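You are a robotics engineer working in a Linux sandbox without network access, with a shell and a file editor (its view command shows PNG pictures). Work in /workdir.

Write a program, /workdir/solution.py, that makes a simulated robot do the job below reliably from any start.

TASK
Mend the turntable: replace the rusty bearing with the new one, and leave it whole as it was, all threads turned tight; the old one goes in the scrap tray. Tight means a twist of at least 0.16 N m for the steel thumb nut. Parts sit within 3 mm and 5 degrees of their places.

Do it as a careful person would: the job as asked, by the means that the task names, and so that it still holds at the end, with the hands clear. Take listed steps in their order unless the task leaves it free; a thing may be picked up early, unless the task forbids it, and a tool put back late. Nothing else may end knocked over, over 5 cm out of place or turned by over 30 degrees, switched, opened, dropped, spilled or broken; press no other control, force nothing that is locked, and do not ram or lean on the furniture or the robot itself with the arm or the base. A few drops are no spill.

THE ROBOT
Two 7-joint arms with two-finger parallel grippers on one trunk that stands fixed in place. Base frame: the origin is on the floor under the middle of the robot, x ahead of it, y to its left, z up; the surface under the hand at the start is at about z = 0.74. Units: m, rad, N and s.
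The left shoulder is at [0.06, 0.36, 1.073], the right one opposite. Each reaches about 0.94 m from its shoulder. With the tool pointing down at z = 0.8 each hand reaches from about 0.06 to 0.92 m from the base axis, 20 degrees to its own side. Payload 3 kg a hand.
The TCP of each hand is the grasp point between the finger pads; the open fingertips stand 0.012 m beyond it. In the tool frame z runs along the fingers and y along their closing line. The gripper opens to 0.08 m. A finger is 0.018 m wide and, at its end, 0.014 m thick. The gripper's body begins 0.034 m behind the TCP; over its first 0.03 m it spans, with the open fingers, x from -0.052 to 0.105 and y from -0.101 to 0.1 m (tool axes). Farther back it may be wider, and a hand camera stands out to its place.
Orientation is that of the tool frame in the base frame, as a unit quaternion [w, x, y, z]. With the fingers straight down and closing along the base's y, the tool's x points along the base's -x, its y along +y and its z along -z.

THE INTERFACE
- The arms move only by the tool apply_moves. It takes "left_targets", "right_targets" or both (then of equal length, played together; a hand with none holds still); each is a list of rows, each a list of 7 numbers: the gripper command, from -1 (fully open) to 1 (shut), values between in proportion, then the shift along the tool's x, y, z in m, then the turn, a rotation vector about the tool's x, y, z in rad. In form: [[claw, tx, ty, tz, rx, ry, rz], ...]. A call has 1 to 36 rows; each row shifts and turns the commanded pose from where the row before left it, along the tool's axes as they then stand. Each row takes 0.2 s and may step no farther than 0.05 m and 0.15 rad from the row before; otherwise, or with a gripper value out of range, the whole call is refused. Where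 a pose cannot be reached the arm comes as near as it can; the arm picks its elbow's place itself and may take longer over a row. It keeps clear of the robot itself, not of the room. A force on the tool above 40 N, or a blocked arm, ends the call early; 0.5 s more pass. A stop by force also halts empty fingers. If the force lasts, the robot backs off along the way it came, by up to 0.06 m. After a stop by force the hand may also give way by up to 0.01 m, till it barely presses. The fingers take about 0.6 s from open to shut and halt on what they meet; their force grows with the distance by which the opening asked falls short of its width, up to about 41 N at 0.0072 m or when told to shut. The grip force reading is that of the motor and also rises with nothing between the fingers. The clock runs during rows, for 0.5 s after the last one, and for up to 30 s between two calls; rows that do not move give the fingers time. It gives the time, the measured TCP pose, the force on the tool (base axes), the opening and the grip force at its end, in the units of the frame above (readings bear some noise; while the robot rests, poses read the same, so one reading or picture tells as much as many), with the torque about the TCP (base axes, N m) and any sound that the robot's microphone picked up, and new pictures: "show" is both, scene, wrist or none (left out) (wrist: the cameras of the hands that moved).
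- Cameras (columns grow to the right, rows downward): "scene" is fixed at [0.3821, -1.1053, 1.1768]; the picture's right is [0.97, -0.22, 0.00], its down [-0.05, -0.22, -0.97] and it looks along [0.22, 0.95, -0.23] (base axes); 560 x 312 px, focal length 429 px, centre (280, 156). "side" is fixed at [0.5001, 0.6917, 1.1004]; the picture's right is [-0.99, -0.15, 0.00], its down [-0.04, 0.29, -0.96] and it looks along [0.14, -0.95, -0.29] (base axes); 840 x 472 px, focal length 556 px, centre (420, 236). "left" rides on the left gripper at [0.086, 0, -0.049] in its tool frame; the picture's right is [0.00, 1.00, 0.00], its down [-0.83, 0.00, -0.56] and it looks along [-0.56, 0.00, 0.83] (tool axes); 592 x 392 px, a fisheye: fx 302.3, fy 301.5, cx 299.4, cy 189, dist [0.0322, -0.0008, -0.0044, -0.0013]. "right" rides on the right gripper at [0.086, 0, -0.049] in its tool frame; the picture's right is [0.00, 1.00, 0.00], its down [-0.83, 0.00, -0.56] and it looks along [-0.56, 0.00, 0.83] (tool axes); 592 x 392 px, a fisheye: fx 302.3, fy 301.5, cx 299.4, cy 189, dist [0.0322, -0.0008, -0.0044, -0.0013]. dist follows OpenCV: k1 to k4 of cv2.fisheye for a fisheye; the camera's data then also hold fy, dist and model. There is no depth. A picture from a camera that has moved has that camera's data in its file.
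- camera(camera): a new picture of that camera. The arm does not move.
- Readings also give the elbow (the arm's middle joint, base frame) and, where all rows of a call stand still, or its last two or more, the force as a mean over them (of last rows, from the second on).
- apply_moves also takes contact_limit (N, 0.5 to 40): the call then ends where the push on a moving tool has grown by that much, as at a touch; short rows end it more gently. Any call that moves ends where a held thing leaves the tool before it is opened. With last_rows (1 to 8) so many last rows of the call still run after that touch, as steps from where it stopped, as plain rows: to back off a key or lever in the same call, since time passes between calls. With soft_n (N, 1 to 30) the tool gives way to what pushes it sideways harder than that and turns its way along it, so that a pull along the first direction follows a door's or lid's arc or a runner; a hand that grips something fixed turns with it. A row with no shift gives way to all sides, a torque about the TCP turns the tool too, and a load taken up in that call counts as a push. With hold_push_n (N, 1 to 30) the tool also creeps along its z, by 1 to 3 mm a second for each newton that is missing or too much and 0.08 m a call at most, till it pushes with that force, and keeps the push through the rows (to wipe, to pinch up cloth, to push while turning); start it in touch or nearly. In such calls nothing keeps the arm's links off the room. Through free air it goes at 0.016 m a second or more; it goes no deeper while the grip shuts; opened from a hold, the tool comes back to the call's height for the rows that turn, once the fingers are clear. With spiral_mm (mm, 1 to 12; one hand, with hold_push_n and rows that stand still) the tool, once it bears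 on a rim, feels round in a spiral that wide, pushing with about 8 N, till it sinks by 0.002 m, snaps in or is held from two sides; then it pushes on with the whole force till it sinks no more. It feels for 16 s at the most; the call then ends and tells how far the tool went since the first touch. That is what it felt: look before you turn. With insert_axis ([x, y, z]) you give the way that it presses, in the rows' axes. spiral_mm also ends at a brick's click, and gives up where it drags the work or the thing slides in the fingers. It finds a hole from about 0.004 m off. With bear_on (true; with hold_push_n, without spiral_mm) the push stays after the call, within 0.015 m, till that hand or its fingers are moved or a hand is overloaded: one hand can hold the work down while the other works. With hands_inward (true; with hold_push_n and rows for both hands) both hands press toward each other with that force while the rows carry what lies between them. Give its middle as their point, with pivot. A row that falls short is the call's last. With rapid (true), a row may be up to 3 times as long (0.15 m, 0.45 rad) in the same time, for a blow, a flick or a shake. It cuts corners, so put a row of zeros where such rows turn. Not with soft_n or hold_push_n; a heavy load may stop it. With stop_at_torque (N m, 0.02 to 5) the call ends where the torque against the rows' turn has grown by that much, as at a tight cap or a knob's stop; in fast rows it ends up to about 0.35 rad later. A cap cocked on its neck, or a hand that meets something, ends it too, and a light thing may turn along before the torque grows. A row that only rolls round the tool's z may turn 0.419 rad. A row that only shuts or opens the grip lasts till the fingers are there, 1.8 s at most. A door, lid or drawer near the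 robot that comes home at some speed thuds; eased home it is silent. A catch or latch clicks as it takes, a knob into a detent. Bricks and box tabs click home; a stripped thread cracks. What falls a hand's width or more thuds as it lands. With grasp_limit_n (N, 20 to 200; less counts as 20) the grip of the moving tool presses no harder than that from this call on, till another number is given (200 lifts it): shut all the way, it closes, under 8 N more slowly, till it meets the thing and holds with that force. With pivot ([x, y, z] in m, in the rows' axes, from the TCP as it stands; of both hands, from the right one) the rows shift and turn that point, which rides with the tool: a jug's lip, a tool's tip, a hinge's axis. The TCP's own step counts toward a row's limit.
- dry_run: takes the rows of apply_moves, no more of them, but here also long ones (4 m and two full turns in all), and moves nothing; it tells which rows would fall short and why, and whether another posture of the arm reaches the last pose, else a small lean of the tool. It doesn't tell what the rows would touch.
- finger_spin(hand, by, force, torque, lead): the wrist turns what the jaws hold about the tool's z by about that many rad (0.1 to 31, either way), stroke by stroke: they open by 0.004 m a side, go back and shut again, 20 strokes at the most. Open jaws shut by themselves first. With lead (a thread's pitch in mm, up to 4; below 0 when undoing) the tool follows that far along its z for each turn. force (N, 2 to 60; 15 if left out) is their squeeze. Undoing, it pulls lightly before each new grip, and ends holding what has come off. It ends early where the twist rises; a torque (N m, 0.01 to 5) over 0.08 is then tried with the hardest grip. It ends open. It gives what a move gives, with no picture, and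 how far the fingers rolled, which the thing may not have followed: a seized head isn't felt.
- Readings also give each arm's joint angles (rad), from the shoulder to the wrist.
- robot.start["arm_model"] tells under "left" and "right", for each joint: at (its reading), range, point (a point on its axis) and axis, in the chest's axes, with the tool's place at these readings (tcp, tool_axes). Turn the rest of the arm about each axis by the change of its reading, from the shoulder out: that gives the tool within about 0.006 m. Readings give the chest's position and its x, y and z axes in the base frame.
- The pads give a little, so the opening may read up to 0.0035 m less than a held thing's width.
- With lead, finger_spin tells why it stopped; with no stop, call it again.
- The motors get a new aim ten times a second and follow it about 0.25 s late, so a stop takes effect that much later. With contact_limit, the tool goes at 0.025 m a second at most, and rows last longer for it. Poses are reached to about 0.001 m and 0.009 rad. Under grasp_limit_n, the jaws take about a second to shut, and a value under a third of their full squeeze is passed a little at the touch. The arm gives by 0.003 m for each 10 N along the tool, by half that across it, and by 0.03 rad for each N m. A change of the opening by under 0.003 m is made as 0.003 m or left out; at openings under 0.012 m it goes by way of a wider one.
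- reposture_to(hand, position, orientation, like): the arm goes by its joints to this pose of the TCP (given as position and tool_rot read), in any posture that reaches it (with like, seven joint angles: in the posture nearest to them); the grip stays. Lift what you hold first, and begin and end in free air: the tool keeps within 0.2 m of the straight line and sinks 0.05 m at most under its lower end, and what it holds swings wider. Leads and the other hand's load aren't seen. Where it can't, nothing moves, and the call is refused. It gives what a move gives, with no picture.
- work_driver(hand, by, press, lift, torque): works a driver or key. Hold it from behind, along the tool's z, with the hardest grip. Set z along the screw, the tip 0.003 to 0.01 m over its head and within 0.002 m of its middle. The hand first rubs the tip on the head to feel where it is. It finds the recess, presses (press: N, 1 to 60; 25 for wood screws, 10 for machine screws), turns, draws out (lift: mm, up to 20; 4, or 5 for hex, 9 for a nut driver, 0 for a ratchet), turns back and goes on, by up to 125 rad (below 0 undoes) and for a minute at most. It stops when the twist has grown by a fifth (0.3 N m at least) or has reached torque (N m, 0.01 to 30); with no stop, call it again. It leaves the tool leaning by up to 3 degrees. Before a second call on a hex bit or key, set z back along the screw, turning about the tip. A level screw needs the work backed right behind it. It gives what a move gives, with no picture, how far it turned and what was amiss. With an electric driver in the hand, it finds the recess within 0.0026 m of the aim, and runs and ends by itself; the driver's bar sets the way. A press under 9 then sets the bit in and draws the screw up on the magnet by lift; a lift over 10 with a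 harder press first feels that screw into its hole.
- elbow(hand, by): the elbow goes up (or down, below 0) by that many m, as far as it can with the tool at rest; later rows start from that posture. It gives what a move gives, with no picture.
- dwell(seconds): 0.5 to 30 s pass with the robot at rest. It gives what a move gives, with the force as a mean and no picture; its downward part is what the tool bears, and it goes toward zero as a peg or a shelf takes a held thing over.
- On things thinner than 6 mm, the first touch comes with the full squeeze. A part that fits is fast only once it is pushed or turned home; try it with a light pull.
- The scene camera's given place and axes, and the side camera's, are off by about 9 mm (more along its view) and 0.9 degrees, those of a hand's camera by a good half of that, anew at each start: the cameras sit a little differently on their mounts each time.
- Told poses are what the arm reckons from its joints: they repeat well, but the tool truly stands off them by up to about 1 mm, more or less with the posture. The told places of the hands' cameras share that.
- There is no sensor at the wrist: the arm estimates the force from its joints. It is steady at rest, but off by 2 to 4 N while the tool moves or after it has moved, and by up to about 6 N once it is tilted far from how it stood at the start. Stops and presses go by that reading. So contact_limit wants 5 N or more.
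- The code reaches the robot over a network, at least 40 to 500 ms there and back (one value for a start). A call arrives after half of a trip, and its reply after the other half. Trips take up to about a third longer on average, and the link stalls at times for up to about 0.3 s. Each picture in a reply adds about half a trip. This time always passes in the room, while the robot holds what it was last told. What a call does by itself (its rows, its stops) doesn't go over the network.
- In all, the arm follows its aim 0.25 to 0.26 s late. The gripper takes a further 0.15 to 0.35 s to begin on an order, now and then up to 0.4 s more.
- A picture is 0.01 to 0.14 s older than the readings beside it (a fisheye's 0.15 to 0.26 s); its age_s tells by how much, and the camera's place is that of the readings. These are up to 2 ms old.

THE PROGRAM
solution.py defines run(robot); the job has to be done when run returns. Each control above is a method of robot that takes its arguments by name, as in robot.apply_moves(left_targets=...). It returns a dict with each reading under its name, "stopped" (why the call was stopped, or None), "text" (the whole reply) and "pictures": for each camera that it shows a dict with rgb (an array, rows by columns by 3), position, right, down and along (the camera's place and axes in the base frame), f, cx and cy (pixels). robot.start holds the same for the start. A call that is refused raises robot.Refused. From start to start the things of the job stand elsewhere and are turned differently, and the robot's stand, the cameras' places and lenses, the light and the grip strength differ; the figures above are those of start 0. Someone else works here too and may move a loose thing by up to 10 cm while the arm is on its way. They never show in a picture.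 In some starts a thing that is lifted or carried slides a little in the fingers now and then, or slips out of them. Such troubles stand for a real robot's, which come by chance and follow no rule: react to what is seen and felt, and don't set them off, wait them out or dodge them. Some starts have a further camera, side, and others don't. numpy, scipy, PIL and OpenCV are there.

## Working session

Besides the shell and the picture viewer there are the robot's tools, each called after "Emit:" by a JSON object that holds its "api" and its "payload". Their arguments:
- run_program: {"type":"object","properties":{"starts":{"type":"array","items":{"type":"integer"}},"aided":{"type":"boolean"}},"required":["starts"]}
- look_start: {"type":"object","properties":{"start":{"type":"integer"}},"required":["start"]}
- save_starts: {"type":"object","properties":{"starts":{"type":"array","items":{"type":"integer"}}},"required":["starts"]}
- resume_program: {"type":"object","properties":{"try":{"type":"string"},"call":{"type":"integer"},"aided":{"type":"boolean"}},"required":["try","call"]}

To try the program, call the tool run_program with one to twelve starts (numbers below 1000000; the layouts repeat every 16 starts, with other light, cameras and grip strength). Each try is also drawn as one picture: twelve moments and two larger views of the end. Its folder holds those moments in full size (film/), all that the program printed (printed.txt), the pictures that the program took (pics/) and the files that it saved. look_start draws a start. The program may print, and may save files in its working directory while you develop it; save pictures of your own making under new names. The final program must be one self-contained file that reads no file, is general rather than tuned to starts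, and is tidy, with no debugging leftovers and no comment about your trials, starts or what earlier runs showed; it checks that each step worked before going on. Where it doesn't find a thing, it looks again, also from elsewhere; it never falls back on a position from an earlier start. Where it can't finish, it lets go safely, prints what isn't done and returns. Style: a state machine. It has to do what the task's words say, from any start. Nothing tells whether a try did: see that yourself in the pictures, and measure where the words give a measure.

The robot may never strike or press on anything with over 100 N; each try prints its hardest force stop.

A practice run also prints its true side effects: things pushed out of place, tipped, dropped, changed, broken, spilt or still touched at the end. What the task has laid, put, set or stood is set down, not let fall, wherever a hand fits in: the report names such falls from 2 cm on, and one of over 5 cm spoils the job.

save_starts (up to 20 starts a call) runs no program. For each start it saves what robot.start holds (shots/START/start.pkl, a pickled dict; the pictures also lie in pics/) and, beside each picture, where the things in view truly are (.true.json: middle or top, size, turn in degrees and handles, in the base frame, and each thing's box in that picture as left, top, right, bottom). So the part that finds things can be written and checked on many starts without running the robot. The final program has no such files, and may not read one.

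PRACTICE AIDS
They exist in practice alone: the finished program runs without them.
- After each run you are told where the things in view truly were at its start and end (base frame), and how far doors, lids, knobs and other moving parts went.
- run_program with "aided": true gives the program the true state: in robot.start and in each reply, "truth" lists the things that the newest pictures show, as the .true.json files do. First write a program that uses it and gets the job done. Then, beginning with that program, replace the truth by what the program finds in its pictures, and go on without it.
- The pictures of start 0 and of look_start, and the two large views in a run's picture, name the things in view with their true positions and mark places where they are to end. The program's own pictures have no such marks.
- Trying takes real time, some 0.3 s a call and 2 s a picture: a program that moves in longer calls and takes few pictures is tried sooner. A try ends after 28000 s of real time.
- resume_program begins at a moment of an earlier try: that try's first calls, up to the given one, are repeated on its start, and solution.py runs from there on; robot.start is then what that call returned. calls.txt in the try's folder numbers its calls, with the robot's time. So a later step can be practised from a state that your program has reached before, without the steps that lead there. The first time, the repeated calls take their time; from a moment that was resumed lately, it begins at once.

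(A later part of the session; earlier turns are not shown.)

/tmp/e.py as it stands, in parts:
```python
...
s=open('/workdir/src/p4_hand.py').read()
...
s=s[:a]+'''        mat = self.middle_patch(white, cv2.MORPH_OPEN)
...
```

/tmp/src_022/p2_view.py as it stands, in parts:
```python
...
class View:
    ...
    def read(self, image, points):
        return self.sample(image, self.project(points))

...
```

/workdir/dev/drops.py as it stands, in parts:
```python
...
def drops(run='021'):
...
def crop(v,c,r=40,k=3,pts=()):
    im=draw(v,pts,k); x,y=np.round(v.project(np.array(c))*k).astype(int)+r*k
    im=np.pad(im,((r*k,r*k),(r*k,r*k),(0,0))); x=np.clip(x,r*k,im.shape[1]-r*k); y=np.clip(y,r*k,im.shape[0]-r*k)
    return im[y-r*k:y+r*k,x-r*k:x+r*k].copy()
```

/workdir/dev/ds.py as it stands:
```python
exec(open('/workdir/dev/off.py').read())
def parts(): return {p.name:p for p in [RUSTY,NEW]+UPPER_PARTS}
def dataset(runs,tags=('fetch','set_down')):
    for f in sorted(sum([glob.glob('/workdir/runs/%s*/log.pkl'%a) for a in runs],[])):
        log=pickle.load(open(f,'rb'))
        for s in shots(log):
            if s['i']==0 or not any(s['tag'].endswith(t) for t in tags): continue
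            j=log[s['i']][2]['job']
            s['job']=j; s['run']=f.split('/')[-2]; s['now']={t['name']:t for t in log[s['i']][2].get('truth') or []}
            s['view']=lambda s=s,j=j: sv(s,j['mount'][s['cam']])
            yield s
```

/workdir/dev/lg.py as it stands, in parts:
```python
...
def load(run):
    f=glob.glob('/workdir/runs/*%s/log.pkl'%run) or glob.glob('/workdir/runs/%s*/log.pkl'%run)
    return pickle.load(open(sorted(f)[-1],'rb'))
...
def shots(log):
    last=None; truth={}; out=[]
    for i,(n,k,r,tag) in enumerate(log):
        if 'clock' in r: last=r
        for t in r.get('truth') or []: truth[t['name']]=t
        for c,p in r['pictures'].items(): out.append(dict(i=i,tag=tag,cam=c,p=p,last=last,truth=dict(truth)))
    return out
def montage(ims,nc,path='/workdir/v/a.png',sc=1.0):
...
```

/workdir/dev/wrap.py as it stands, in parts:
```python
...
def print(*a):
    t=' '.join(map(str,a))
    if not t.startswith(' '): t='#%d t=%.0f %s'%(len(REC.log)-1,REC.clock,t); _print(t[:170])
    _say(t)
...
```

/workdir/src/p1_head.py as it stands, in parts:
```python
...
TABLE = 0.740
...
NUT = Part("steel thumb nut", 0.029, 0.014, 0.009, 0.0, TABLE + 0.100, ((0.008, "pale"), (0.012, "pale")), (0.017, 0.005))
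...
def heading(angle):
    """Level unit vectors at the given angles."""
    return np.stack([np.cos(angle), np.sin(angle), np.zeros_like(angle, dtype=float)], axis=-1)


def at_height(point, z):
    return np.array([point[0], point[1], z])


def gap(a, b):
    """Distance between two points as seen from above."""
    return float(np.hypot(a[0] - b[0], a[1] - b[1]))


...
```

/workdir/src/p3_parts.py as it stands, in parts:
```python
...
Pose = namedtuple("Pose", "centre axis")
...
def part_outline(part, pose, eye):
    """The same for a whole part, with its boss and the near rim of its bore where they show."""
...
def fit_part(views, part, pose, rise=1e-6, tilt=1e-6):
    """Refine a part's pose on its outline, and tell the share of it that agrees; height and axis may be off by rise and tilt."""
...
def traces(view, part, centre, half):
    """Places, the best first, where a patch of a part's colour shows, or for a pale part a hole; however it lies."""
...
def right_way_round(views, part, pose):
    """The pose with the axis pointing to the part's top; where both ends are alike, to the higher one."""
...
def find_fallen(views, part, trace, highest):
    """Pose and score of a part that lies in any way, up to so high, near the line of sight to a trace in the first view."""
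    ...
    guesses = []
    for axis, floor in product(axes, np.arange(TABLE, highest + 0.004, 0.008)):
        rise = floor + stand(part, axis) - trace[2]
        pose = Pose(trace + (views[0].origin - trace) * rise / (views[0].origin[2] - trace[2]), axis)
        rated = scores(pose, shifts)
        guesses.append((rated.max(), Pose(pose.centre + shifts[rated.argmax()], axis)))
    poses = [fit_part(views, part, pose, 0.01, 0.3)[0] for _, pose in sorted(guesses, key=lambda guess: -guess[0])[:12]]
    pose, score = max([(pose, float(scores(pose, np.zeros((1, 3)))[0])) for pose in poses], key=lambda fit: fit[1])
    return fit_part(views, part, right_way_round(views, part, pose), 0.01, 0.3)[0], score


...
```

```bash
cd /workdir && for s in 12 13 14; do echo "=== $s"; cut -c1-190 runs/024_start$s/notes.txt; done; cat dev/show.py dev/lg.py dev/off.py dev/drops.py
```

```text
=== 12
       #26 t=43 take_off/ease_to/feel_to/lift_to/move/play/play ['heard: pop']
       #89 t=156 park/set_down/travel/move/play/play ['heard: thud']
#91 t=158 Setback in 'park': induced drop of steel thumb nut at [0.621 0.06  0.892]
#92 t=159 Looking for the steel thumb nut.
     fallen steel thumb nut [0.648 0.043 0.781] 3 0.76
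        truly [0.649, 0.042, 0.779] 0
     grasp left [ 0.  0. 11.] [ 3.    -0.4    0.029  0.     0.023  0.408] 6.0
#110 t=206 Looking for the steel thumb nut.
     fallen steel thumb nut [0.612 0.075 0.75 ] 7 0.62
        truly [0.611, 0.075, 0.747] 0
     down rusty bearing -4.0
     room new bearing left 6.7
       #199 t=358 fit/hover/travel/move/play/play ['heard: thud']
#201 t=360 Setback in 'fit': induced drop of new bearing at [0.701 0.115 0.913]
#202 t=361 Looking for the new bearing.
     fallen new bearing [0.682 0.129 0.752] 3 0.82
        truly [0.682, 0.128, 0.75] 0
     room new bearing left 1.4
#220 t=387 Setback in 'fetch': the fingers met something on the way down to the new bearing
     room new bearing left 0.5
#234 t=411 Setback in 'fetch': the fingers met something on the way down to the new bearing
     room new bearing left 0.6
#246 t=432 Setback in 'fetch': the fingers met something on the way down to the new bearing
     room new bearing left -0.4
#258 t=452 Setback in 'fetch': the fingers met something on the way down to the new bearing
     room new bearing left 0.0
#270 t=472 Setback in 'fetch': the fingers met something on the way down to the new bearing
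     room new bearing left 0.5
#282 t=492 Setback in 'fetch': the fingers met something on the way down to the new bearing
     room new bearing left 0.4
#294 t=512 Setback in 'fetch': the fingers met something on the way down to the new bearing
#300 t=528 Not done: fit the new bearing, fit the black index disc, fit the brass sleeve, fit the white platter, fit the blue collar, fit the steel thumb nut, fit the red dust cap, tighten t
=== 13
       #29 t=56 take_off/ease_to/feel_to/lift_to/move/play/play ['heard: pop']
#94 t=175 Setback in 'park': induced drop of steel thumb nut at [ 0.723 -0.028  0.892]
     sits steel thumb nut 0.0
#97 t=178 Looking for the steel thumb nut.
     fallen steel thumb nut [ 0.59  -0.054  0.748] 1 0.64
        truly [0.59, -0.054, 0.747] 0
#114 t=207 Setback in 'park': induced drop of blue collar at [ 0.701 -0.018  0.892]
#115 t=208 Looking for the blue collar.
     fallen blue collar [ 0.711 -0.028  0.779] 4 0.83
        truly [0.711, -0.028, 0.777] 180
     grasp right [ 0.  0. 13.] [4.5   0.    0.028 0.    0.019 0.064] 3.9
#135 t=249 Looking for the blue collar.
     fallen blue collar [0.657 0.004 0.746] 1 0.89
        truly [0.656, 0.003, 0.745] 180
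     room new bearing right 6.7
     held new bearing [-1.1 -0.5  0.2] 0.82
     held black index disc [-0.1 -0.6 -1.1] 0.63
     room brass sleeve left 0.7
     held brass sleeve [ 0.4 -0.7 -0.9] 0.63
     held white platter [ 0.1 -0.6 -1.3] 0.85
     held blue collar [ 0.  -0.5 -0.7] 0.73
     room steel thumb nut right 3.0
     held steel thumb nut [ 0.4 -0.3 -0.2] 0.9
     twist 0.15 []
     twist 0.01 [0.28 0.29 0.14 0.18 0.34 0.66 0.58 0.6 ]
#391 t=679 Looking for the red dust cap.
     fallen red dust cap [ 0.633 -0.06   0.75 ] 179 0.89
        truly [0.633, -0.06, 0.748] 180
     grasp right [ 0.  0. 11.] [ 3.    -0.4    0.016  0.95   0.016  1.772] 6.7
#409 t=720 Looking for the red dust cap.
     fallen red dust cap [ 0.665 -0.046  0.75 ] 90 0.81
        truly [0.666, -0.046, 0.748] 90
     grasp right [-3.  4. 11.] [ 1.336 -0.15   0.016  0.95   0.016  0.47 ] 9.1
#428 t=756 Looking for the red dust cap.
     fallen red dust cap [ 0.66  -0.068  0.749] 89 0.82
        truly [0.66, -0.068, 0.748] 88
     grasp right [ 0.  0. 11.] [ 3.411 -0.4    0.016  0.     0.018  1.563] 5.7
#449 t=799 Looking for the red dust cap.
     fallen red dust cap [ 0.651 -0.051  0.749] 90 0.84
        truly [0.651, -0.051, 0.748] 90
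     grasp left [-3. -4. 11.] [1.626 0.    0.016 0.95  0.016 0.627] 12.0
#469 t=846 Looking for the red dust cap.
     fallen red dust cap [0.69 0.04 0.75] 1 0.93
        truly [0.69, 0.042, 0.748] 0
     held red dust cap [-0.2 -0.7 -1. ] 0.73
       #492 t=884 fit/push_down/play/play ['heard: snap']
     cap heard: snap
#499 t=895 The turntable is mended.
=== 14
       #29 t=64 take_off/ease_to/feel_to/lift_to/move/play/play ['heard: pop']
       #125 t=334 park/set_down/travel/move/play/play ['heard: thud, thud, thud']
#126 t=335 Setback in 'park': induced drop of steel thumb nut at [ 0.741 -0.037  0.892]
#127 t=336 Looking for the steel thumb nut.
     fallen steel thumb nut [ 0.614 -0.107  0.748] 2 0.6
        truly [0.613, -0.107, 0.747] 0
     room new bearing right 4.0
     held new bearing [-0.1  0.5 -0.3] 0.63
     held black index disc [ 0.   0.3 -1.2] 0.66
     held brass sleeve [ 0.2  0.1 -1.5] 0.76
     held white platter [ 0.   0.2 -1.6] 0.91
#287 t=640 Setback in 'fetch': induced drop of blue collar at [ 0.669 -0.066  0.812]
#289 t=646 Looking for the blue collar.
     fallen blue collar [ 0.668 -0.067  0.747] 1 0.9
        truly [0.668, -0.067, 0.745] 0
     held blue collar [-0.   0.6 -1.3] 0.82
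     held steel thumb nut [ 1.1 -0.1 -1.9] 0.83
     twist 0.0 []
     twist 0.0 [0.32 0.3  0.38 0.3  0.17]
#420 t=956 Looking for the red dust cap.
     fallen red dust cap [ 0.751 -0.159  0.758] 121 0.29
        truly [0.424, 0.592, 0.008] 180
     fallen red dust cap [ 0.736 -0.234  0.753] 36 0.29
        truly [0.424, 0.592, 0.008] 180
     fallen red dust cap [ 0.678 -0.143  0.756] 137 0.29
        truly [0.424, 0.592, 0.008] 180
     fallen red dust cap [ 0.662 -0.215  0.754] 89 0.31
        truly [0.424, 0.592, 0.008] 180
     fallen red dust cap [ 0.662 -0.217  0.754] 53 0.31
        truly [0.424, 0.592, 0.008] 180
     fallen red dust cap [ 0.835 -0.375  0.751] 17 0.0
        truly [0.424, 0.592, 0.008] 180
     fallen red dust cap [ 0.736 -0.232  0.756] 48 0.29
        truly [0.424, 0.592, 0.008] 180
     fallen red dust cap [ 0.802 -0.364  0.756] 93 0.18
        truly [0.424, 0.592, 0.008] 180
#480 t=1087 The red dust cap is nowhere to be seen.
#482 t=1094 Not done: fit the red dust cap, press the cap on.
import sys; sys.path.insert(0,'/workdir/dev')
from lg import *
from scipy.spatial.transform import Rotation
np.set_printoptions(precision=1,suppress=True,linewidth=220)
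log=load(sys.argv[1]); a,b=int(sys.argv[2]),int(sys.argv[3]); names=sys.argv[4:]
for i in range(a,min(b+1,len(log))):
    n,k,r,tag=log[i]
    h='left' if ('left_targets' in k or k.get('hand')=='left' or k.get('camera')=='left') else 'right'
    if n=='camera':
        tr=[(t['name'],t.get('centre'),t.get('tilt')) for t in r.get('truth') or [] if any(x in t['name'] for x in names)]
        print(i,tag[-40:],'PIC',tr); continue
    rows=k.get(h+'_targets',[])
    o={x:y for x,y in k.items() if 'targets' not in x}
    w,x,y,z=r[h+'_tool_rot']; R=Rotation.from_quat([x,y,z,w]).as_matrix()
    print(i,'%.0f'%r['clock'],tag[-40:],h[0],len(rows),o if o else '',np.array(r[h+'_position'])*1e3,'lean%.1f'%np.degrees(np.arccos(-R[2,2])),'F',np.array(r[h+'_contact_force']),'op%.1f g%.0f'%(r[h+'_opening']*1e3,r[h+'_grasp_force']),(r['stopped'] or '')[:90])
import sys,pickle,cv2,numpy as np,glob
def load(run):
    f=glob.glob('/workdir/runs/*%s/log.pkl'%run) or glob.glob('/workdir/runs/%s*/log.pkl'%run)
    return pickle.load(open(sorted(f)[-1],'rb'))
def pic(p):
    q={k:(np.array(v) if isinstance(v,list) else v) for k,v in p.items() if k!='png'}
    q['rgb']=cv2.imdecode(p['png'],1)[:,:,::-1].copy(); return q
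def shots(log):
    last=None; truth={}; out=[]
    for i,(n,k,r,tag) in enumerate(log):
        if 'clock' in r: last=r
        for t in r.get('truth') or []: truth[t['name']]=t
        for c,p in r['pictures'].items(): out.append(dict(i=i,tag=tag,cam=c,p=p,last=last,truth=dict(truth)))
    return out
def montage(ims,nc,path='/workdir/v/a.png',sc=1.0):
    h=max(i.shape[0] for i in ims); w=max(i.shape[1] for i in ims); o=[]
    for i in ims:
        if i.ndim==2: i=np.dstack([i]*3)
        z=np.zeros((h,w,3),np.uint8); z[:i.shape[0],:i.shape[1]]=i; o.append(z)
    while len(o)%nc: o.append(0*o[0])
    m=np.vstack([np.hstack(o[i:i+nc]) for i in range(0,len(o),nc)])
    if sc!=1: m=cv2.resize(m,None,fx=sc,fy=sc,interpolation=cv2.INTER_AREA if sc<1 else cv2.INTER_CUBIC)
    cv2.imwrite(path,m[:,:,::-1])
def label(im,t):
    im=np.ascontiguousarray(im); cv2.putText(im,t,(6,18),0,0.55,(0,0,0),3); cv2.putText(im,t,(6,18),0,0.55,(255,255,0),1); return im
if __name__=='__main__':
    S=shots(load(sys.argv[1])); sc=float(sys.argv[2]); nc=int(sys.argv[3]); ims=[]
    for t in sys.argv[4:]:
        for s in S:
            if (t.isdigit() and s['i']==int(t)) or (not t.isdigit() and s['tag'].startswith(t)): ims.append(label(pic(s['p'])['rgb'],'%d %s'%(s['i'],s['tag'])))
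    montage(ims,nc,sc=sc)
import sys; sys.path.insert(0,'/workdir/dev')
from lg import *
import json,os,time
exec(''.join(open(f).read() for f in sorted(glob.glob('/workdir/src/p*.py'))))
np.set_printoptions(precision=2,suppress=True,linewidth=200)
def mkview(p,last,cam,mount=np.zeros(6)):
    w,x,y,z=last[cam+'_tool_rot']
    return View(pic(p) if 'png' in p else p,np.array(last[cam+'_position']),Rotation.from_quat([x,y,z,w]).as_matrix(),last[cam+'_opening'],mount)
def sv(s,mount=np.zeros(6)): return mkview(s['p'],s['last'],s['cam'],mount)
def things(s):
    th={}
    for f in glob.glob(f'/workdir/shots/{s}/pics/*.true.json'):
        for t in json.load(open(f))['things']: th[t['name']]=t
    return th
def draw(v,pts=(),k=2,cols=((255,0,0),(0,255,0),(255,255,0),(0,255,255))):
    im=np.clip(v.rgb*200*(0.6+0.4*v.visible[...,None]),0,255).astype(np.uint8); im=cv2.resize(im,None,fx=k,fy=k,interpolation=cv2.INTER_CUBIC)
    for i,P in enumerate(pts):
        px=P if P.shape[-1]==2 else v.project(P)
        for q in px.reshape(-1,2): cv2.circle(im,tuple(np.round((q+0.5)*k-0.5).astype(int)),1,cols[i%len(cols)],-1)
    return im
exec(open('/workdir/dev/ds.py').read())
import re
def drops(run='021'):
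    P=parts()
    for f in sorted(glob.glob('/workdir/runs/%s*/log.pkl'%run)):
        log=pickle.load(open(f,'rb')); S=[s for s in shots(log) if s['i']]
        for k,s in enumerate(S):
            if log[s['i']-2][0]=='dwell' or log[s['i']-3][0]=='dwell' and log[s['i']-1][0]!='camera' and log[s['i']-2][0]!='camera':
                grp=[s]
                for t in S[k+1:k+5]:
                    if t['tag'].startswith('park'): grp.append(t)
                    else: break
                held=[log[i][2]['job']['held'] for i in range(s['i']-8,s['i']) if log[i][2].get('job',{}).get('held')]
                if len(grp)<5 or not held: continue
                j=log[s['i']][2]['job']; name=held[-1]; t=grp[-1]['truth'][name]
                if t['centre'][2]<0.7: continue
                yield dict(run=f.split('/')[-2],i=s['i'],part=P[name],truth=t,all=grp[-1]['truth'],job=j,shots=grp,views=lambda grp=grp,j=j:[sv(g,j['mount'][g['cam']]) for g in grp])
def crop(v,c,r=40,k=3,pts=()):
    im=draw(v,pts,k); x,y=np.round(v.project(np.array(c))*k).astype(int)+r*k
    im=np.pad(im,((r*k,r*k),(r*k,r*k),(0,0))); x=np.clip(x,r*k,im.shape[1]-r*k); y=np.clip(y,r*k,im.shape[0]-r*k)
    return im[y-r*k:y+r*k,x-r*k:x+r*k].copy()
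```

```bash
cd /workdir && python3 dev/show.py 024_start14 30 135 cap nut | cut -c1-230 | awk 'NR%1==0' | grep -v "grip/play" | head -90
```

```text
30 66 park/set_down/travel/move/play/play r 4  [708.1 -37.4 891.7] lean44.8 F [-1.5 -0.9  2.5] op15.2 g36 
31 68 park/set_down/move/play/play r 4  [707.9 -36.4 778.8] lean45.0 F [-1.9 -0.1  2.6] op15.2 g36 
32 70 park/set_down/lift_to/move/play/play r 9 {'contact_limit': 6} [708.2 -37.1 758.8] lean45.0 F [-2.7  0.1  3.4] op15.2 g36 stopped in row 9 (right hand): the force on the tool changed by as much as was asked; the 
34 74 park/set_down/lift_to/move/play/play r 4  [707.6 -37.2 808.3] lean45.0 F [-1.8 -0.8  1.8] op34.0 g0 
35 park/set_down PIC [('steel thumb nut', [0.788, -0.017, 0.847], 0), ('red dust cap', [0.709, -0.037, 0.748], 0)]
36 76 _nut/hover/travel/lift_to/move/play/play r 3  [708.3 -37.1 891.4] lean44.8 F [-2.6 -0.3  1.5] op34.0 g0 
37 78 me_round_nut/hover/travel/move/play/play r 6  [788.6 -16.8 896.7] lean45.1 F [-0.8 -2.7  1.3] op34.0 g0 
38 unscrew/come_round_nut/hover PIC [('steel thumb nut', [0.788, -0.017, 0.847], 0), ('red dust cap', [0.709, -0.037, 0.748], 0), ('blue dropper cap', [0.552, 0.5, 0.751], 0)]
39 81 unscrew/come_round_nut/move/play/play r 8  [781.3 -20.  896. ] lean0.3 F [ 1.1 -0.2 -0.1] op42.2 g0 
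40 unscrew/come_round_nut PIC [('steel thumb nut', [0.788, -0.017, 0.847], 0), ('red dust cap', [0.709, -0.037, 0.748], 0), ('blue dropper cap', [0.552, 0.5, 0.751], 0)]
41 85 unscrew/come_round_nut/move/play/play r 10  [781.1 -20.5 896.1] lean0.1 F [-0.1 -0.7 -0.2] op42.2 g0 
42 unscrew/come_round_nut PIC [('steel thumb nut', [0.788, -0.017, 0.847], 0), ('red dust cap', [0.709, -0.037, 0.748], 0), ('blue dropper cap', [0.552, 0.5, 0.751], 0)]
43 88 unscrew/come_round_nut/move/play/play r 8  [780.6 -19.7 896. ] lean11.6 F [-0.7 -0.2  0.2] op42.2 g0 
44 89 unscrew/come_round_nut/move/play/play r 1  [789.2 -17.4 895.7] lean11.6 F [-1.2  0.5  0.6] op42.2 g0 
45 92 t/ease_to/feel_to/lift_to/move/play/play r 9 {'contact_limit': 8} [789.5 -17.3 853.7] lean11.6 F [0.4 0.2 1.5] op42.2 g0 
46 94 unscrew/turn_nut/grip_nut/move/play/play r 10  [789.5 -17.4 854.1] lean11.6 F [-0.9 -0.7 -0.2] op42.2 g0 
48 102 unscrew/turn_nut/move/play/play r 19  [788.8 -16.3 854.4] lean11.4 F [-1.4  3.5  0.7] op28.4 g36 
50 108 unscrew/turn_nut/grip_nut/move/play/play r 19  [789.  -16.6 854.8] lean11.6 F [-0.3 -0.5  0.2] op41.6 g0 
52 114 unscrew/turn_nut/move/play/play r 19  [788.7 -16.7 854.9] lean11.1 F [-5.1 -1.   3.7] op28.4 g24 
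54 121 unscrew/turn_nut/grip_nut/move/play/play r 19  [789.7 -17.3 854.5] lean11.4 F [ 0.1 -0.9 -0.3] op42.2 g0 
56 128 unscrew/turn_nut/move/play/play r 19  [788.6 -16.2 854.9] lean11.4 F [-1.6  3.9  1.5] op28.1 g23 
58 134 unscrew/turn_nut/grip_nut/move/play/play r 19  [789.  -17.1 855.3] lean11.6 F [ 0.1 -0.4  0.5] op41.9 g0 
60 141 unscrew/turn_nut/move/play/play r 19  [788.6 -16.5 855. ] lean11.4 F [-5.8  0.9  2.4] op28.4 g21 
62 148 unscrew/turn_nut/grip_nut/move/play/play r 19  [789.9 -17.1 854. ] lean11.5 F [-0.7 -0.2 -0.4] op42.6 g0 
64 155 unscrew/turn_nut/move/play/play r 19  [788.3 -16.2 854.8] lean11.4 F [-0.3  4.4 -1.1] op28.7 g21 
66 162 unscrew/turn_nut/grip_nut/move/play/play r 19  [789.3 -17.5 856.3] lean11.6 F [ 0.9 -0.9 -0.3] op41.6 g0 
68 169 unscrew/turn_nut/move/play/play r 19  [788.5 -16.7 856.2] lean11.2 F [-1.3  3.6  0.8] op28.4 g21 
70 175 unscrew/turn_nut/grip_nut/move/play/play r 19  [788.8 -17.2 856.8] lean11.4 F [ 0.1 -0.6 -0.1] op42.2 g0 
72 181 unscrew/turn_nut/move/play/play r 19  [788.5 -17.1 856.7] lean11.5 F [-5.7  0.6  1.4] op28.1 g23 
74 188 unscrew/turn_nut/grip_nut/move/play/play r 19  [788.7 -17.6 856.4] lean11.5 F [-0.1  0.7  0.5] op41.9 g0 
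76 194 unscrew/turn_nut/move/play/play r 19  [788.4 -17.  857.1] lean11.3 F [-0.2  4.1 -2.7] op28.4 g23 
78 201 unscrew/turn_nut/grip_nut/move/play/play r 19  [788.9 -16.8 857.9] lean11.5 F [ 0.  -0.7 -0.1] op41.6 g0 
80 208 unscrew/turn_nut/move/play/play r 19  [788.6 -16.6 858.2] lean11.4 F [0.4 3.9 0.1] op28.7 g24 
82 214 unscrew/turn_nut/grip_nut/move/play/play r 19  [788.9 -17.4 858.5] lean11.8 F [0.3 0.4 0.4] op41.6 g0 
84 221 unscrew/turn_nut/move/play/play r 19  [788.7 -17.4 858.7] lean11.3 F [-1.4  1.1  4.1] op28.1 g22 
86 227 unscrew/turn_nut/grip_nut/move/play/play r 19  [788.6 -16.8 858.2] lean11.4 F [ 0.5 -0.8  1.3] op41.9 g0 
88 234 unscrew/turn_nut/move/play/play r 19  [788.7 -17.3 858.4] lean11.3 F [-2.3  1.  -3.7] op28.4 g23 
90 240 unscrew/turn_nut/grip_nut/move/play/play r 19  [788.5 -17.5 859.9] lean11.3 F [ 0.2 -0.2  1. ] op42.2 g0 
92 246 unscrew/turn_nut/move/play/play r 19  [788.6 -17.3 860.4] lean11.1 F [-2.4  0.8  0.7] op28.7 g24 
94 253 unscrew/turn_nut/grip_nut/move/play/play r 19  [788.7 -17.7 860.6] lean11.6 F [0.2 0.3 1.1] op41.6 g0 
96 259 unscrew/turn_nut/move/play/play r 19  [788.7 -17.6 860.7] lean11.3 F [-1.8  1.1  3.3] op28.1 g22 
98 265 unscrew/turn_nut/grip_nut/move/play/play r 19  [788.2 -17.6 859.8] lean11.5 F [-0.1 -0.4 -0.6] op41.9 g0 
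100 272 unscrew/turn_nut/move/play/play r 19  [788.7 -16.7 860.6] lean11.4 F [ 2.7  3.7 -2.2] op28.4 g24 
102 278 unscrew/turn_nut/grip_nut/move/play/play r 19  [788.2 -17.  862. ] lean11.5 F [ 0.8 -0.4 -0.8] op42.2 g0 
104 285 unscrew/turn_nut/move/play/play r 19  [788.6 -17.4 862.4] lean11.0 F [0.8 2.9 1.2] op28.7 g24 
106 291 unscrew/turn_nut/grip_nut/move/play/play r 19  [788.  -17.1 861.8] lean11.5 F [-0.4 -0.4  0.8] op41.6 g0 
108 298 unscrew/turn_nut/move/play/play r 19  [788.8 -17.7 862.4] lean11.3 F [-0.8  1.3  2.7] op28.4 g23 
110 304 unscrew/turn_nut/grip_nut/move/play/play r 19  [788.5 -17.7 861.5] lean11.3 F [-0.7 -0.3 -0.3] op42.2 g0 
112 311 unscrew/turn_nut/move/play/play r 19  [788.4 -17.8 862.1] lean11.3 F [ 0.1  1.  -0.7] op28.1 g24 
114 315 unscrew/leave_nut/move/play/play r 10  [788.2 -18.1 861.6] lean11.2 F [-1.   0.6  0. ] op41.9 g0 
115 316 unscrew/leave_nut/lift_to/move/play/play r 2  [788.9 -17.3 896.1] lean11.3 F [-0.9  1.2 -0.4] op41.9 g0 
116 318 unscrew/leave_nut/move/play/play r 2  [780.7 -20.9 896.3] lean0.3 F [-0.2  0.4  0.9] op41.9 g0 
117 320 unscrew/leave_nut/move/play/play r 6  [781.4 -20.4 895.9] lean0.3 F [-0.4  0.   0.5] op41.9 g0 
118 323 f/tops_stack/hover/travel/move/play/play r 8  [789.5 -17.4 896.2] lean44.9 F [-1.7 -1.4  1.5] op46.9 g0 
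119 take_off/tops_stack/hover PIC [('steel thumb nut', [0.788, -0.017, 0.854], 0), ('red dust cap', [0.709, -0.037, 0.748], 0), ('blue dropper cap', [0.552, 0.5, 0.751], 0)]
120 325 take_off/move/play/play r 1  [788.7 -16.5 892.1] lean44.9 F [-1.1 -1.   3.5] op46.9 g0 
121 327 n/ease_to/feel_to/lift_to/move/play/play r 6 {'contact_limit': 8} [788.6 -16.8 866.4] lean44.8 F [-1.4 -0.2  4.4] op46.9 g0 
123 330 f/ease_to/feel_to/lift_to/move/play/play r 6 {'contact_limit': 15} [788.8 -17.1 892.1] lean44.9 F [-1.  -1.   0.1] op28.1 g36 
124 332 park/set_down/travel/move/play/play r 2  [740.6 -37.4 892.3] lean45.1 F [-1.4  0.1  1.5] op33.0 g0 
125 334 park/set_down/travel/move/play/play r 1  [740.6 -37.3 892.3] lean45.1 F [-1.6  0.3  1.3] op33.0 g0 
126 335 park/set_down/travel/move/play/play r 1  [740.6 -37.3 892.3] lean45.1 F [-1.6  0.2  1.5] op0.0 g27 
128 338 earch/look_down_on/travel/move/play/play r 6  [675.    9.2 971. ] lean45.1 F [-0.6 -2.   1.6] op79.9 g0 
129 search/look_down_on PIC [('steel thumb nut', [0.613, -0.107, 0.747], 0), ('red dust cap', [0.424, 0.592, 0.008], 180), ('blue dropper cap', [0.552, 0.5, 0.751], 0)]
130 342 allen/look_down_on/travel/move/play/play r 7  [575.9  29.6 891.7] lean45.3 F [-1.2 -0.6  2.6] op79.9 g0 
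131 h/sight_fallen/sight_fallen/look_down_on PIC [('steel thumb nut', [0.613, -0.107, 0.747], 0), ('red dust cap', [0.424, 0.592, 0.008], 180), ('blue dropper cap', [0.552, 0.5, 0.751], 0)]
132 345 allen/look_down_on/travel/move/play/play r 8  [ 471.  -116.4  892. ] lean45.1 F [-0.8 -1.3  2.5] op79.9 g0 
133 h/sight_fallen/sight_fallen/look_down_on PIC [('steel thumb nut', [0.613, -0.107, 0.747], 0), ('red dust cap', [0.424, 0.592, 0.008], 180), ('blue dropper cap', [0.552, 0.5, 0.751], 0)]
134 348 allen/look_down_on/travel/move/play/play r 7  [ 613.1 -108.   892.4] lean45.2 F [-1.7 -1.2  1.2] op79.9 g0 
135 h/sight_fallen/sight_fallen/look_down_on PIC [('steel thumb nut', [0.613, -0.107, 0.747], 0), ('red dust cap', [0.424, 0.592, 0.008], 180)]
```

```bash
cd /workdir && python3 dev/show.py 024_start13 30 392 cap | grep PIC | cut -c1-160 | awk '{k=$0; sub(/^[0-9]+ [^ ]+ /,"",k); if(k!=p && k!="PIC []") print; if (k!="PIC []") p=k}'
```

```text
35 park/set_down PIC [('red dust cap', [0.667, -0.048, 0.748], 0)]
97 check_stack/tops_stack/hover PIC [('red dust cap', [0.633, -0.06, 0.748], 180)]
99 search/look_down_on PIC [('red dust cap', [0.633, -0.06, 0.748], 180), ('blue dropper cap', [0.402, 0.55, 0.751], 0)]
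105 h/sight_fallen/sight_fallen/look_down_on PIC [('red dust cap', [0.633, -0.06, 0.748], 180)]
117 search/look_down_on PIC [('red dust cap', [0.633, -0.06, 0.748], 180), ('blue dropper cap', [0.402, 0.55, 0.751], 0)]
121 h/sight_fallen/sight_fallen/look_down_on PIC [('red dust cap', [0.633, -0.06, 0.748], 180)]
138 search/look_down_on PIC [('red dust cap', [0.633, -0.06, 0.748], 180), ('blue dropper cap', [0.402, 0.55, 0.751], 0)]
142 h/sight_fallen/sight_fallen/look_down_on PIC [('red dust cap', [0.633, -0.06, 0.748], 180)]
144 h/sight_fallen/sight_fallen/look_down_on PIC [('red dust cap', [0.633, -0.06, 0.748], 180), ('blue dropper cap', [0.402, 0.55, 0.751], 0)]
146 take_off/tops_stack/hover PIC [('red dust cap', [0.633, -0.06, 0.748], 180)]
216 fetch PIC [('red dust cap', [0.633, -0.06, 0.748], 180), ('blue dropper cap', [0.402, 0.55, 0.751], 0)]
218 fetch PIC [('red dust cap', [0.633, -0.06, 0.748], 180)]
224 fit/hover PIC [('red dust cap', [0.633, -0.06, 0.748], 180), ('blue dropper cap', [0.402, 0.55, 0.751], 0)]
230 check_stack/tops_stack/hover PIC [('red dust cap', [0.633, -0.06, 0.748], 180)]
260 fetch PIC [('red dust cap', [0.633, -0.06, 0.748], 180), ('blue dropper cap', [0.402, 0.55, 0.751], 0)]
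262 fetch PIC [('red dust cap', [0.633, -0.06, 0.748], 180)]
276 fetch PIC [('red dust cap', [0.633, -0.06, 0.748], 180), ('blue dropper cap', [0.402, 0.55, 0.751], 0)]
278 fetch PIC [('red dust cap', [0.633, -0.06, 0.748], 180)]
284 fit/hover PIC [('red dust cap', [0.633, -0.06, 0.748], 180), ('blue dropper cap', [0.402, 0.55, 0.751], 0)]
290 check_stack/tops_stack/hover PIC [('red dust cap', [0.633, -0.06, 0.748], 180)]
292 fetch PIC [('red dust cap', [0.633, -0.06, 0.748], 180), ('blue dropper cap', [0.402, 0.55, 0.751], 0)]
294 fetch PIC [('red dust cap', [0.633, -0.06, 0.748], 180)]
297 fetch PIC [('red dust cap', [0.633, -0.06, 0.748], 180), ('blue dropper cap', [0.402, 0.55, 0.751], 0)]
301 fetch PIC [('red dust cap', [0.633, -0.06, 0.748], 180)]
391 fetch PIC [('red dust cap', [0.633, -0.06, 0.748], 180), ('blue dropper cap', [0.402, 0.55, 0.751], 0)]/workdir/dev/show.py:15: RuntimeWarning: invalid value encountered in arccos
  print(i,'%.0f'%r['clock'],tag[-40:],h[0],len(rows),o if o else '',np.array(r[h+'_position'])*1e3,'lean%.1f'%np.degrees(np.arccos(-R[2,2])),'F',np.array(r[h+'_contact_force']),'op%.1f g%.0f'%(r[h+'_opening']*1e3,r[h+'_grasp_force']),(r['stopped'] or '')[:90])
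```

```bash
cd /workdir && cat > dev/rim.py <<'EOF'
exec(open('/workdir/dev/drops.py').read())
def sightings(run, name):
    """groups of three sight_fallen views + truth"""
    out=[]
    for f in sorted(glob.glob('/workdir/runs/%s*/log.pkl'%run)):
        log=pickle.load(open(f,'rb')); S=[s for s in shots(log) if s['i'] and 'sight_fallen' in s['tag']]
        for k in range(0,len(S)-2,3):
            g=S[k:k+3]; j=log[g[0]['i']][2]['job']; t=g[-1]['truth'].get(name)
            if t is None: continue
            tcp=np.array(g[2]['last'][g[2]['cam']+'_position'])
            if gap(tcp,t['centre'])<0.03:
                out.append(dict(run=f.split('/')[-2],i=g[0]['i'],truth=t,job=j,shots=g,point=at_height(tcp,TABLE+0.015)))
    return out
def views_of(d): return [sv(g,d['job']['mount'][g['cam']]) for g in d['shots']][::-1]
EOF
cat > /tmp/r1.py <<'EOF'
exec(open('/workdir/dev/rim.py').read())
D=[d for r in ('022','023','024') for d in sightings(r,'steel thumb nut')]
pickle.dump(D,open('/tmp/nuts.pkl','wb'))
for d in D: print(d['run'],d['i'],{k:v for k,v in d['truth'].items() if k in('centre','tilt','turn','size')})
ims=[]
for d in D:
    if 60<d['truth']['tilt']<120:
        for v in views_of(d): ims.append(crop(v,d['truth']['centre'],35,3))
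montage(ims,6)
print(D[0]['truth'])
EOF
python3 /tmp/r1.py
```

```text
022_start1 109 {'centre': [0.58, -0.044, 0.779], 'size': [0.029, 0.029, 0.014], 'tilt': 180}
022_start1 130 {'centre': [0.529, -0.082, 0.747], 'size': [0.029, 0.029, 0.014], 'tilt': 179}
022_start1 151 {'centre': [0.525, -0.081, 0.747], 'size': [0.029, 0.029, 0.014], 'tilt': 180}
022_start2 98 {'centre': [0.617, 0.062, 0.747], 'size': [0.029, 0.029, 0.014], 'tilt': 180}
022_start4 105 {'centre': [0.638, 0.009, 0.747], 'size': [0.029, 0.029, 0.014], 'tilt': 180}
022_start5 135 {'centre': [0.509, -0.045, 0.747], 'size': [0.029, 0.029, 0.014], 'tilt': 0}
023_start1 106 {'centre': [0.526, -0.082, 0.747], 'size': [0.029, 0.029, 0.014], 'tilt': 0}
023_start9 99 {'centre': [0.42, -0.079, 0.747], 'size': [0.029, 0.029, 0.014], 'tilt': 0}
024_start1 99 {'centre': [0.53, -0.097, 0.747], 'size': [0.029, 0.029, 0.014], 'tilt': 180}
024_start1 164 {'centre': [0.535, -0.09, 0.755], 'size': [0.029, 0.029, 0.014], 'tilt': 90}
024_start11 96 {'centre': [0.626, 0.077, 0.747], 'size': [0.029, 0.029, 0.014], 'tilt': 180}
024_start11 127 {'centre': [0.647, 0.142, 0.755], 'size': [0.029, 0.029, 0.014], 'tilt': 90}
024_start11 266 {'centre': [0.647, 0.142, 0.755], 'size': [0.029, 0.029, 0.014], 'tilt': 90}
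024_start12 96 {'centre': [0.649, 0.042, 0.779], 'size': [0.029, 0.029, 0.014], 'tilt': 0}
024_start12 115 {'centre': [0.611, 0.075, 0.747], 'size': [0.029, 0.029, 0.014], 'tilt': 0}
024_start13 101 {'centre': [0.59, -0.054, 0.747], 'size': [0.029, 0.029, 0.014], 'tilt': 0}
024_start14 131 {'centre': [0.613, -0.107, 0.747], 'size': [0.029, 0.029, 0.014], 'tilt': 0}
024_start7 108 {'centre': [0.441, 0.154, 0.755], 'size': [0.029, 0.029, 0.014], 'tilt': 90}
024_start7 133 {'centre': [0.441, 0.154, 0.755], 'size': [0.029, 0.029, 0.014], 'tilt': 90}
024_start7 151 {'centre': [0.441, 0.154, 0.755], 'size': [0.029, 0.029, 0.014], 'tilt': 90}
{'name': 'steel thumb nut', 'centre': [0.58, -0.044, 0.779], 'size': [0.029, 0.029, 0.014], 'yaw': 88.0, 'tilt': 180, 'foot_top_z': [0.772, 0.786]}
```

View /workdir/v/a.png

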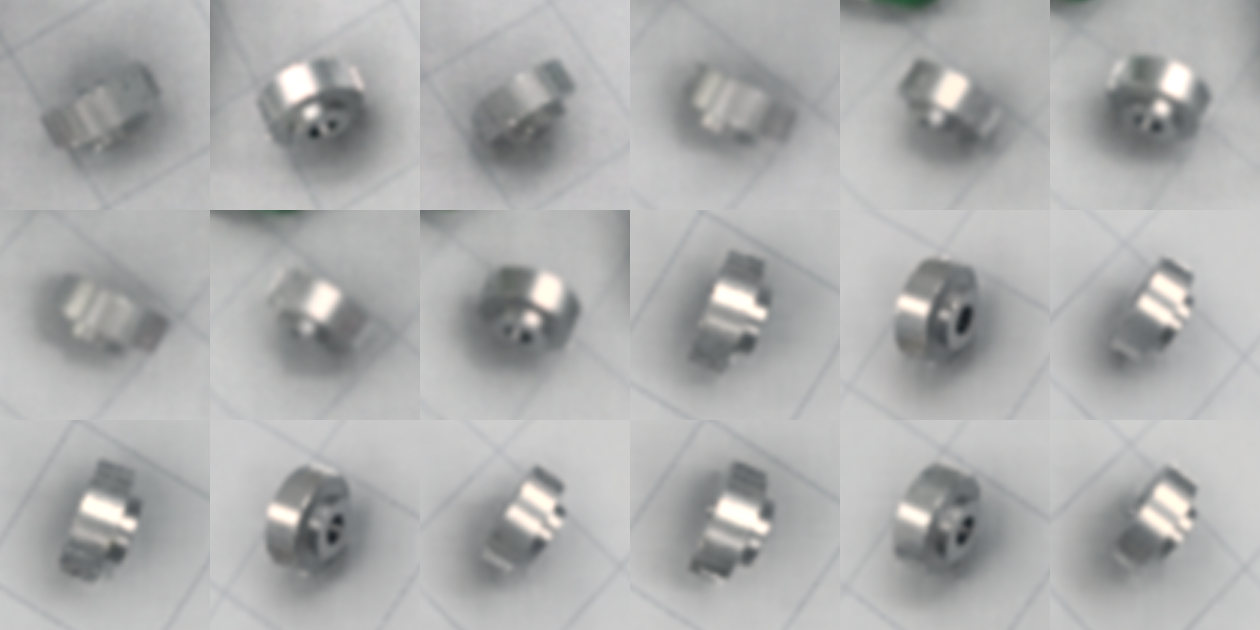

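```bash
cd /workdir && cat /tmp/b.py | head -40; cat /tmp/z2.py; cat > /tmp/r2.py <<'EOF'
exec(open('/workdir/dev/rim.py').read())
D=pickle.load(open('/tmp/nuts.pkl','rb'))
ims=[]
for d in D:
    if 60<d['truth']['tilt']<120:
        V=views_of(d); t=d['truth']; print(t)
        best=None
        for a in np.arange(0,2*np.pi,np.pi/12):
            p,sh=fit_part(V,NUT,Pose(np.array(t['centre']),heading(a)),0.001,0.1)
            if best is None or sh>best[1]: best=(p,sh)
        print(best)
        for v in V: ims.append(crop(v,t['centre'],26,4,[part_outline(NUT,best[0],v.origin)[0]]))
montage(ims,6)
EOF
python3 /tmp/r2.py
```

```text
exec(open('/workdir/dev/drops.py').read())
D=pickle.load(open('/tmp/drops.pkl','rb')); P=parts(); ims=[]
ks=list(map(int,sys.argv[1:])) or range(len(D))
for k in ks:
    d=D[k]; part=P[d['name']]; c=np.array(d['truth']['centre']); V=[sv(g,d['job']['mount'][g['cam']]) for g in d['shots']]
    ranks=[]
    for v in V:
        T=traces(v,part,c,0.25); ray=c+(v.origin-c)*(TABLE+0.015-c[2])/(v.origin[2]-c[2])
        m=[i for i,t in enumerate(T) if gap(t,ray)<0.004+part.diameter/4]; ranks.append('%s/%d'%(m[0] if m else '-',len(T)))
    tr=T[m[0]] if m else ray
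    t0=time.time(); pose,sc=find_fallen(V[:1:-1],part,tr,0.772 if c[2]<0.8 else 0.828)
    tilt=np.degrees(np.arccos(np.clip(pose.axis[2],-1,1))); tt=d['truth']['tilt']
    if not part.bevel: tilt=min(tilt,180-tilt); tt=min(tt,180-tt)
    print(k,part.name[-8:],' '.join(ranks),'sc %.2f'%sc,((pose.centre-c)*1e3).round(1),'tilt %d/%d'%(tilt,tt),'%.1fs'%(time.time()-t0),'' if np.linalg.norm(pose.centre-c)<0.004 and abs(tilt-tt)<12 else '<<<<')
    if len(ks)<20: ims+=[label(crop(v,c,36,3,[part_outline(part,pose,v.origin)[0]]),str(k)) for v in V[2:]]
if ims: montage(ims,6)
exec(open('/workdir/dev/drops.py').read())
cases=[]
for run,idx in (('022_start1',(109,111,113)),('022_start1',(151,153,155)),('022_start2',(98,100,102)),('022_start4',(105,107,109)),('022_start5',(135,137,139))):
    log=load(run); S=[s for s in shots(log) if s['i'] in idx]
    cases.append(([sv(s,log[s['i']][2]['job']['mount'][s['cam']]) for s in S][::-1],S[-1]['truth']['steel thumb nut']))
for d in pickle.load(open('/tmp/drops.pkl','rb')):
    if 'nut' in d['name']: cases.append(([sv(g,d['job']['mount'][g['cam']]) for g in d['shots']][:1:-1],d['truth']))
ims=[]
for boss in [eval(a) for a in sys.argv[1:]]:
  part=NUT._replace(boss=boss); print(boss); ims=[]
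  for V,t in cases:
    c=np.array(t['centre']); v=V[0]; ray=c+(v.origin-c)*(TABLE+0.015-c[2])/(v.origin[2]-c[2])
    t0=time.time(); pose,sc=find_fallen(V,part,ray,0.772)
    print(' sc %.2f'%sc,((pose.centre-c)*1e3).round(1),'tilt %d/%d'%(np.degrees(np.arccos(np.clip(pose.axis[2],-1,1))),t['tilt']),'%.1fs'%(time.time()-t0))
    ims+=[label(crop(v,c,30,3,[part_outline(part,pose,v.origin)[0]]),str(t['tilt'])) for v in V]
montage(ims,9)
{'name': 'steel thumb nut', 'centre': [0.535, -0.09, 0.755], 'size': [0.029, 0.029, 0.014], 'yaw': 87.0, 'tilt': 90, 'foot_top_z': [0.738, 0.771]}
(Pose(centre=array([ 0.53, -0.09,  0.76]), axis=array([ 1.  , -0.03,  0.05])), 0.5369620072214227)
{'name': 'steel thumb nut', 'centre': [0.647, 0.142, 0.755], 'size': [0.029, 0.029, 0.014], 'yaw': -77.0, 'tilt': 90, 'foot_top_z': [0.737, 0.772]}
(Pose(centre=array([0.65, 0.14, 0.76]), axis=array([0.98, 0.16, 0.14])), 0.46292401858025195)
{'name': 'steel thumb nut', 'centre': [0.647, 0.142, 0.755], 'size': [0.029, 0.029, 0.014], 'yaw': -77.0, 'tilt': 90, 'foot_top_z': [0.737, 0.772]}
(Pose(centre=array([0.65, 0.14, 0.76]), axis=array([0.97, 0.23, 0.02])), 0.4336871498509457)
{'name': 'steel thumb nut', 'centre': [0.441, 0.154, 0.755], 'size': [0.029, 0.029, 0.014], 'yaw': -169.0, 'tilt': 90, 'foot_top_z': [0.736, 0.773]}
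(Pose(centre=array([0.44, 0.15, 0.76]), axis=array([-0.17,  0.98,  0.02])), 0.6647118319984243)
{'name': 'steel thumb nut', 'centre': [0.441, 0.154, 0.755], 'size': [0.029, 0.029, 0.014], 'yaw': -169.0, 'tilt': 90, 'foot_top_z': [0.736, 0.773]}
(Pose(centre=array([0.44, 0.15, 0.76]), axis=array([-0.18,  0.98, -0.02])), 0.6948872511299493)
{'name': 'steel thumb nut', 'centre': [0.441, 0.154, 0.755], 'size': [0.029, 0.029, 0.014], 'yaw': -169.0, 'tilt': 90, 'foot_top_z': [0.736, 0.773]}
(Pose(centre=array([0.44, 0.15, 0.76]), axis=array([-0.18,  0.98, -0.07])), 0.6580161511058539)
```

View /workdir/v/a.png

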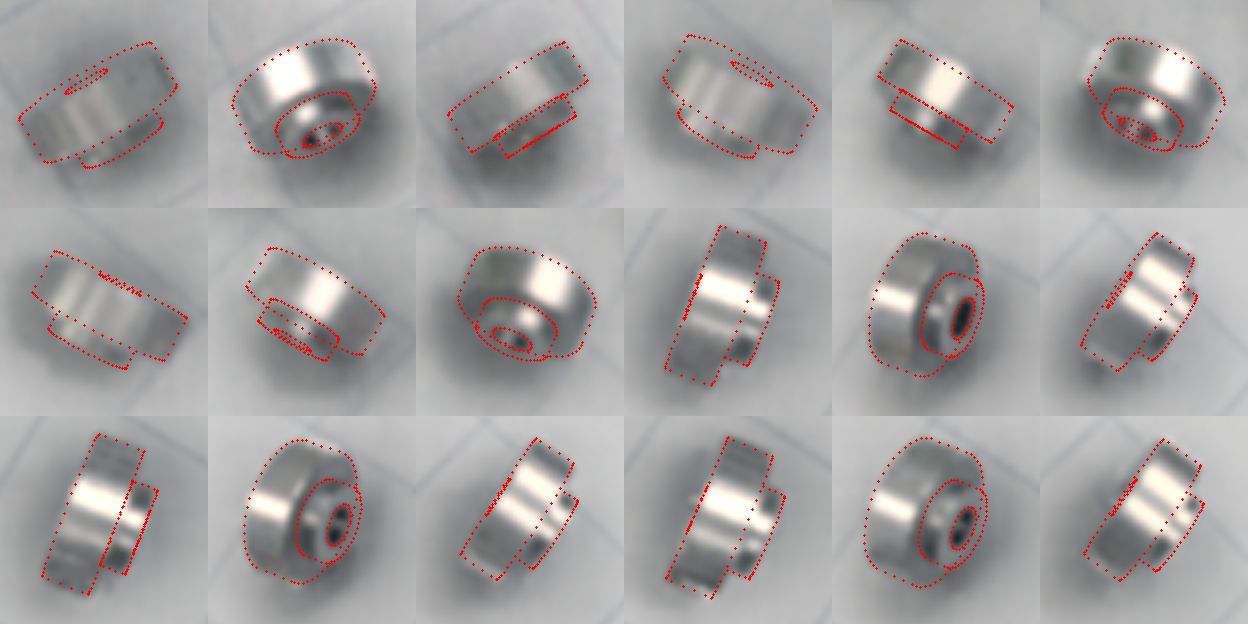

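```bash
cd /workdir && cat > /tmp/r3.py <<'EOF'
exec(open('/workdir/dev/rim.py').read())
D=pickle.load(open('/tmp/nuts.pkl','rb'))
src=open('/workdir/src/p3_parts.py').read()
src=src.replace("    return fit_part(views, part, right_way_round(views, part, pose), 0.01, 0.3)[0], score","    global SC; SC=scores\n    return fit_part(views, part, right_way_round(views, part, pose), 0.01, 0.3)[0], score")
exec(src)
for d in D:
    V=views_of(d); t=d['truth']; c=np.array(t['centre']); v=V[0]
    ray=c+(v.origin-c)*(TABLE+0.015-c[2])/(v.origin[2]-c[2])
    T=traces(v,NUT,d['point'],0.05)
    pose,sc=find_fallen(V,NUT,ray,0.772)
    s='%s %d tilt %d: sc %.2f %s tilt %d traces %s'%(d['run'],d['i'],t['tilt'],sc,((pose.centre-c)*1e3).round(1),np.degrees(np.arccos(pose.axis[2])),[round(gap(x,ray)*1e3) for x in T])
    if 60<t['tilt']<120:
        best=max((fit_part(V,NUT,Pose(c,heading(a)),0.001,0.1) for a in np.arange(0,2*np.pi,np.pi/12)),key=lambda f:f[1])
        s+=' true score %.2f'%SC(best[0],np.zeros((1,3)))[0]
    print(s)
EOF
python3 /tmp/r3.py
```

```text
022_start1 109 tilt 180: sc 0.66 [-0.9  0.3  3.1] tilt 179 traces [2, 18, 59, 21, 33]
022_start1 130 tilt 179: sc 0.66 [-2.2  0.1  2.7] tilt 177 traces [2, 69, 56]
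022_start1 151 tilt 180: sc 0.67 [-0.   0.3  2.6] tilt 177 traces [1, 52, 71]
022_start2 98 tilt 180: sc 0.63 [-1.4 -0.6  2.9] tilt 177 traces [3, 16]
022_start4 105 tilt 180: sc 0.64 [-0.3  0.1  2.2] tilt 177 traces [1]
022_start5 135 tilt 0: sc 0.51 [-0.3  0.7  2. ] tilt 2 traces [1, 42, 55]
023_start1 106 tilt 0: sc 0.58 [-0.4  0.6  2.9] tilt 3 traces [1, 71, 58]
023_start9 99 tilt 0: sc 0.58 [0.3 0.8 2.5] tilt 6 traces [1, 57]
024_start1 99 tilt 180: sc 0.68 [-0.9  1.   2.6] tilt 177 traces [1, 60]
024_start1 164 tilt 90: sc 0.34 [ 1.6  2.8 -7.8] tilt 175 traces [51, 9] true score 0.28
024_start11 96 tilt 180: sc 0.68 [-0.7 -0.4  2.4] tilt 174 traces [1, 31]
024_start11 127 tilt 90: sc 0.37 [-1.5  3.3 -1.5] tilt 138 traces [54, 13, 10] true score 0.19
024_start11 266 tilt 90: sc 0.37 [ 0.2 -0.3  0.9] tilt 133 traces [11, 52, 13] true score 0.27
024_start12 96 tilt 0: sc 0.75 [-0.6  0.8  2.4] tilt 1 traces [2, 19, 34, 48, 68]
024_start12 115 tilt 0: sc 0.61 [1.  0.2 2.9] tilt 6 traces [1, 71, 71, 50]
024_start13 101 tilt 0: sc 0.63 [ 0.6 -0.3  1.6] tilt 2 traces [0, 53]
024_start14 131 tilt 0: sc 0.60 [ 1.  -0.2  1.2] tilt 1 traces [1, 68]
024_start7 108 tilt 90: sc 0.40 [-2.8  1.5 -4.3] tilt 129 traces [11, 12] true score 0.37
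024_start7 133 tilt 90: sc 0.40 [-1.4  1.3 -5.8] tilt 155 traces [11, 12] true score 0.30
024_start7 151 tilt 90: sc 0.38 [ 0.8  2.1 -4.5] tilt 168 traces [11, 12] true score 0.35
```

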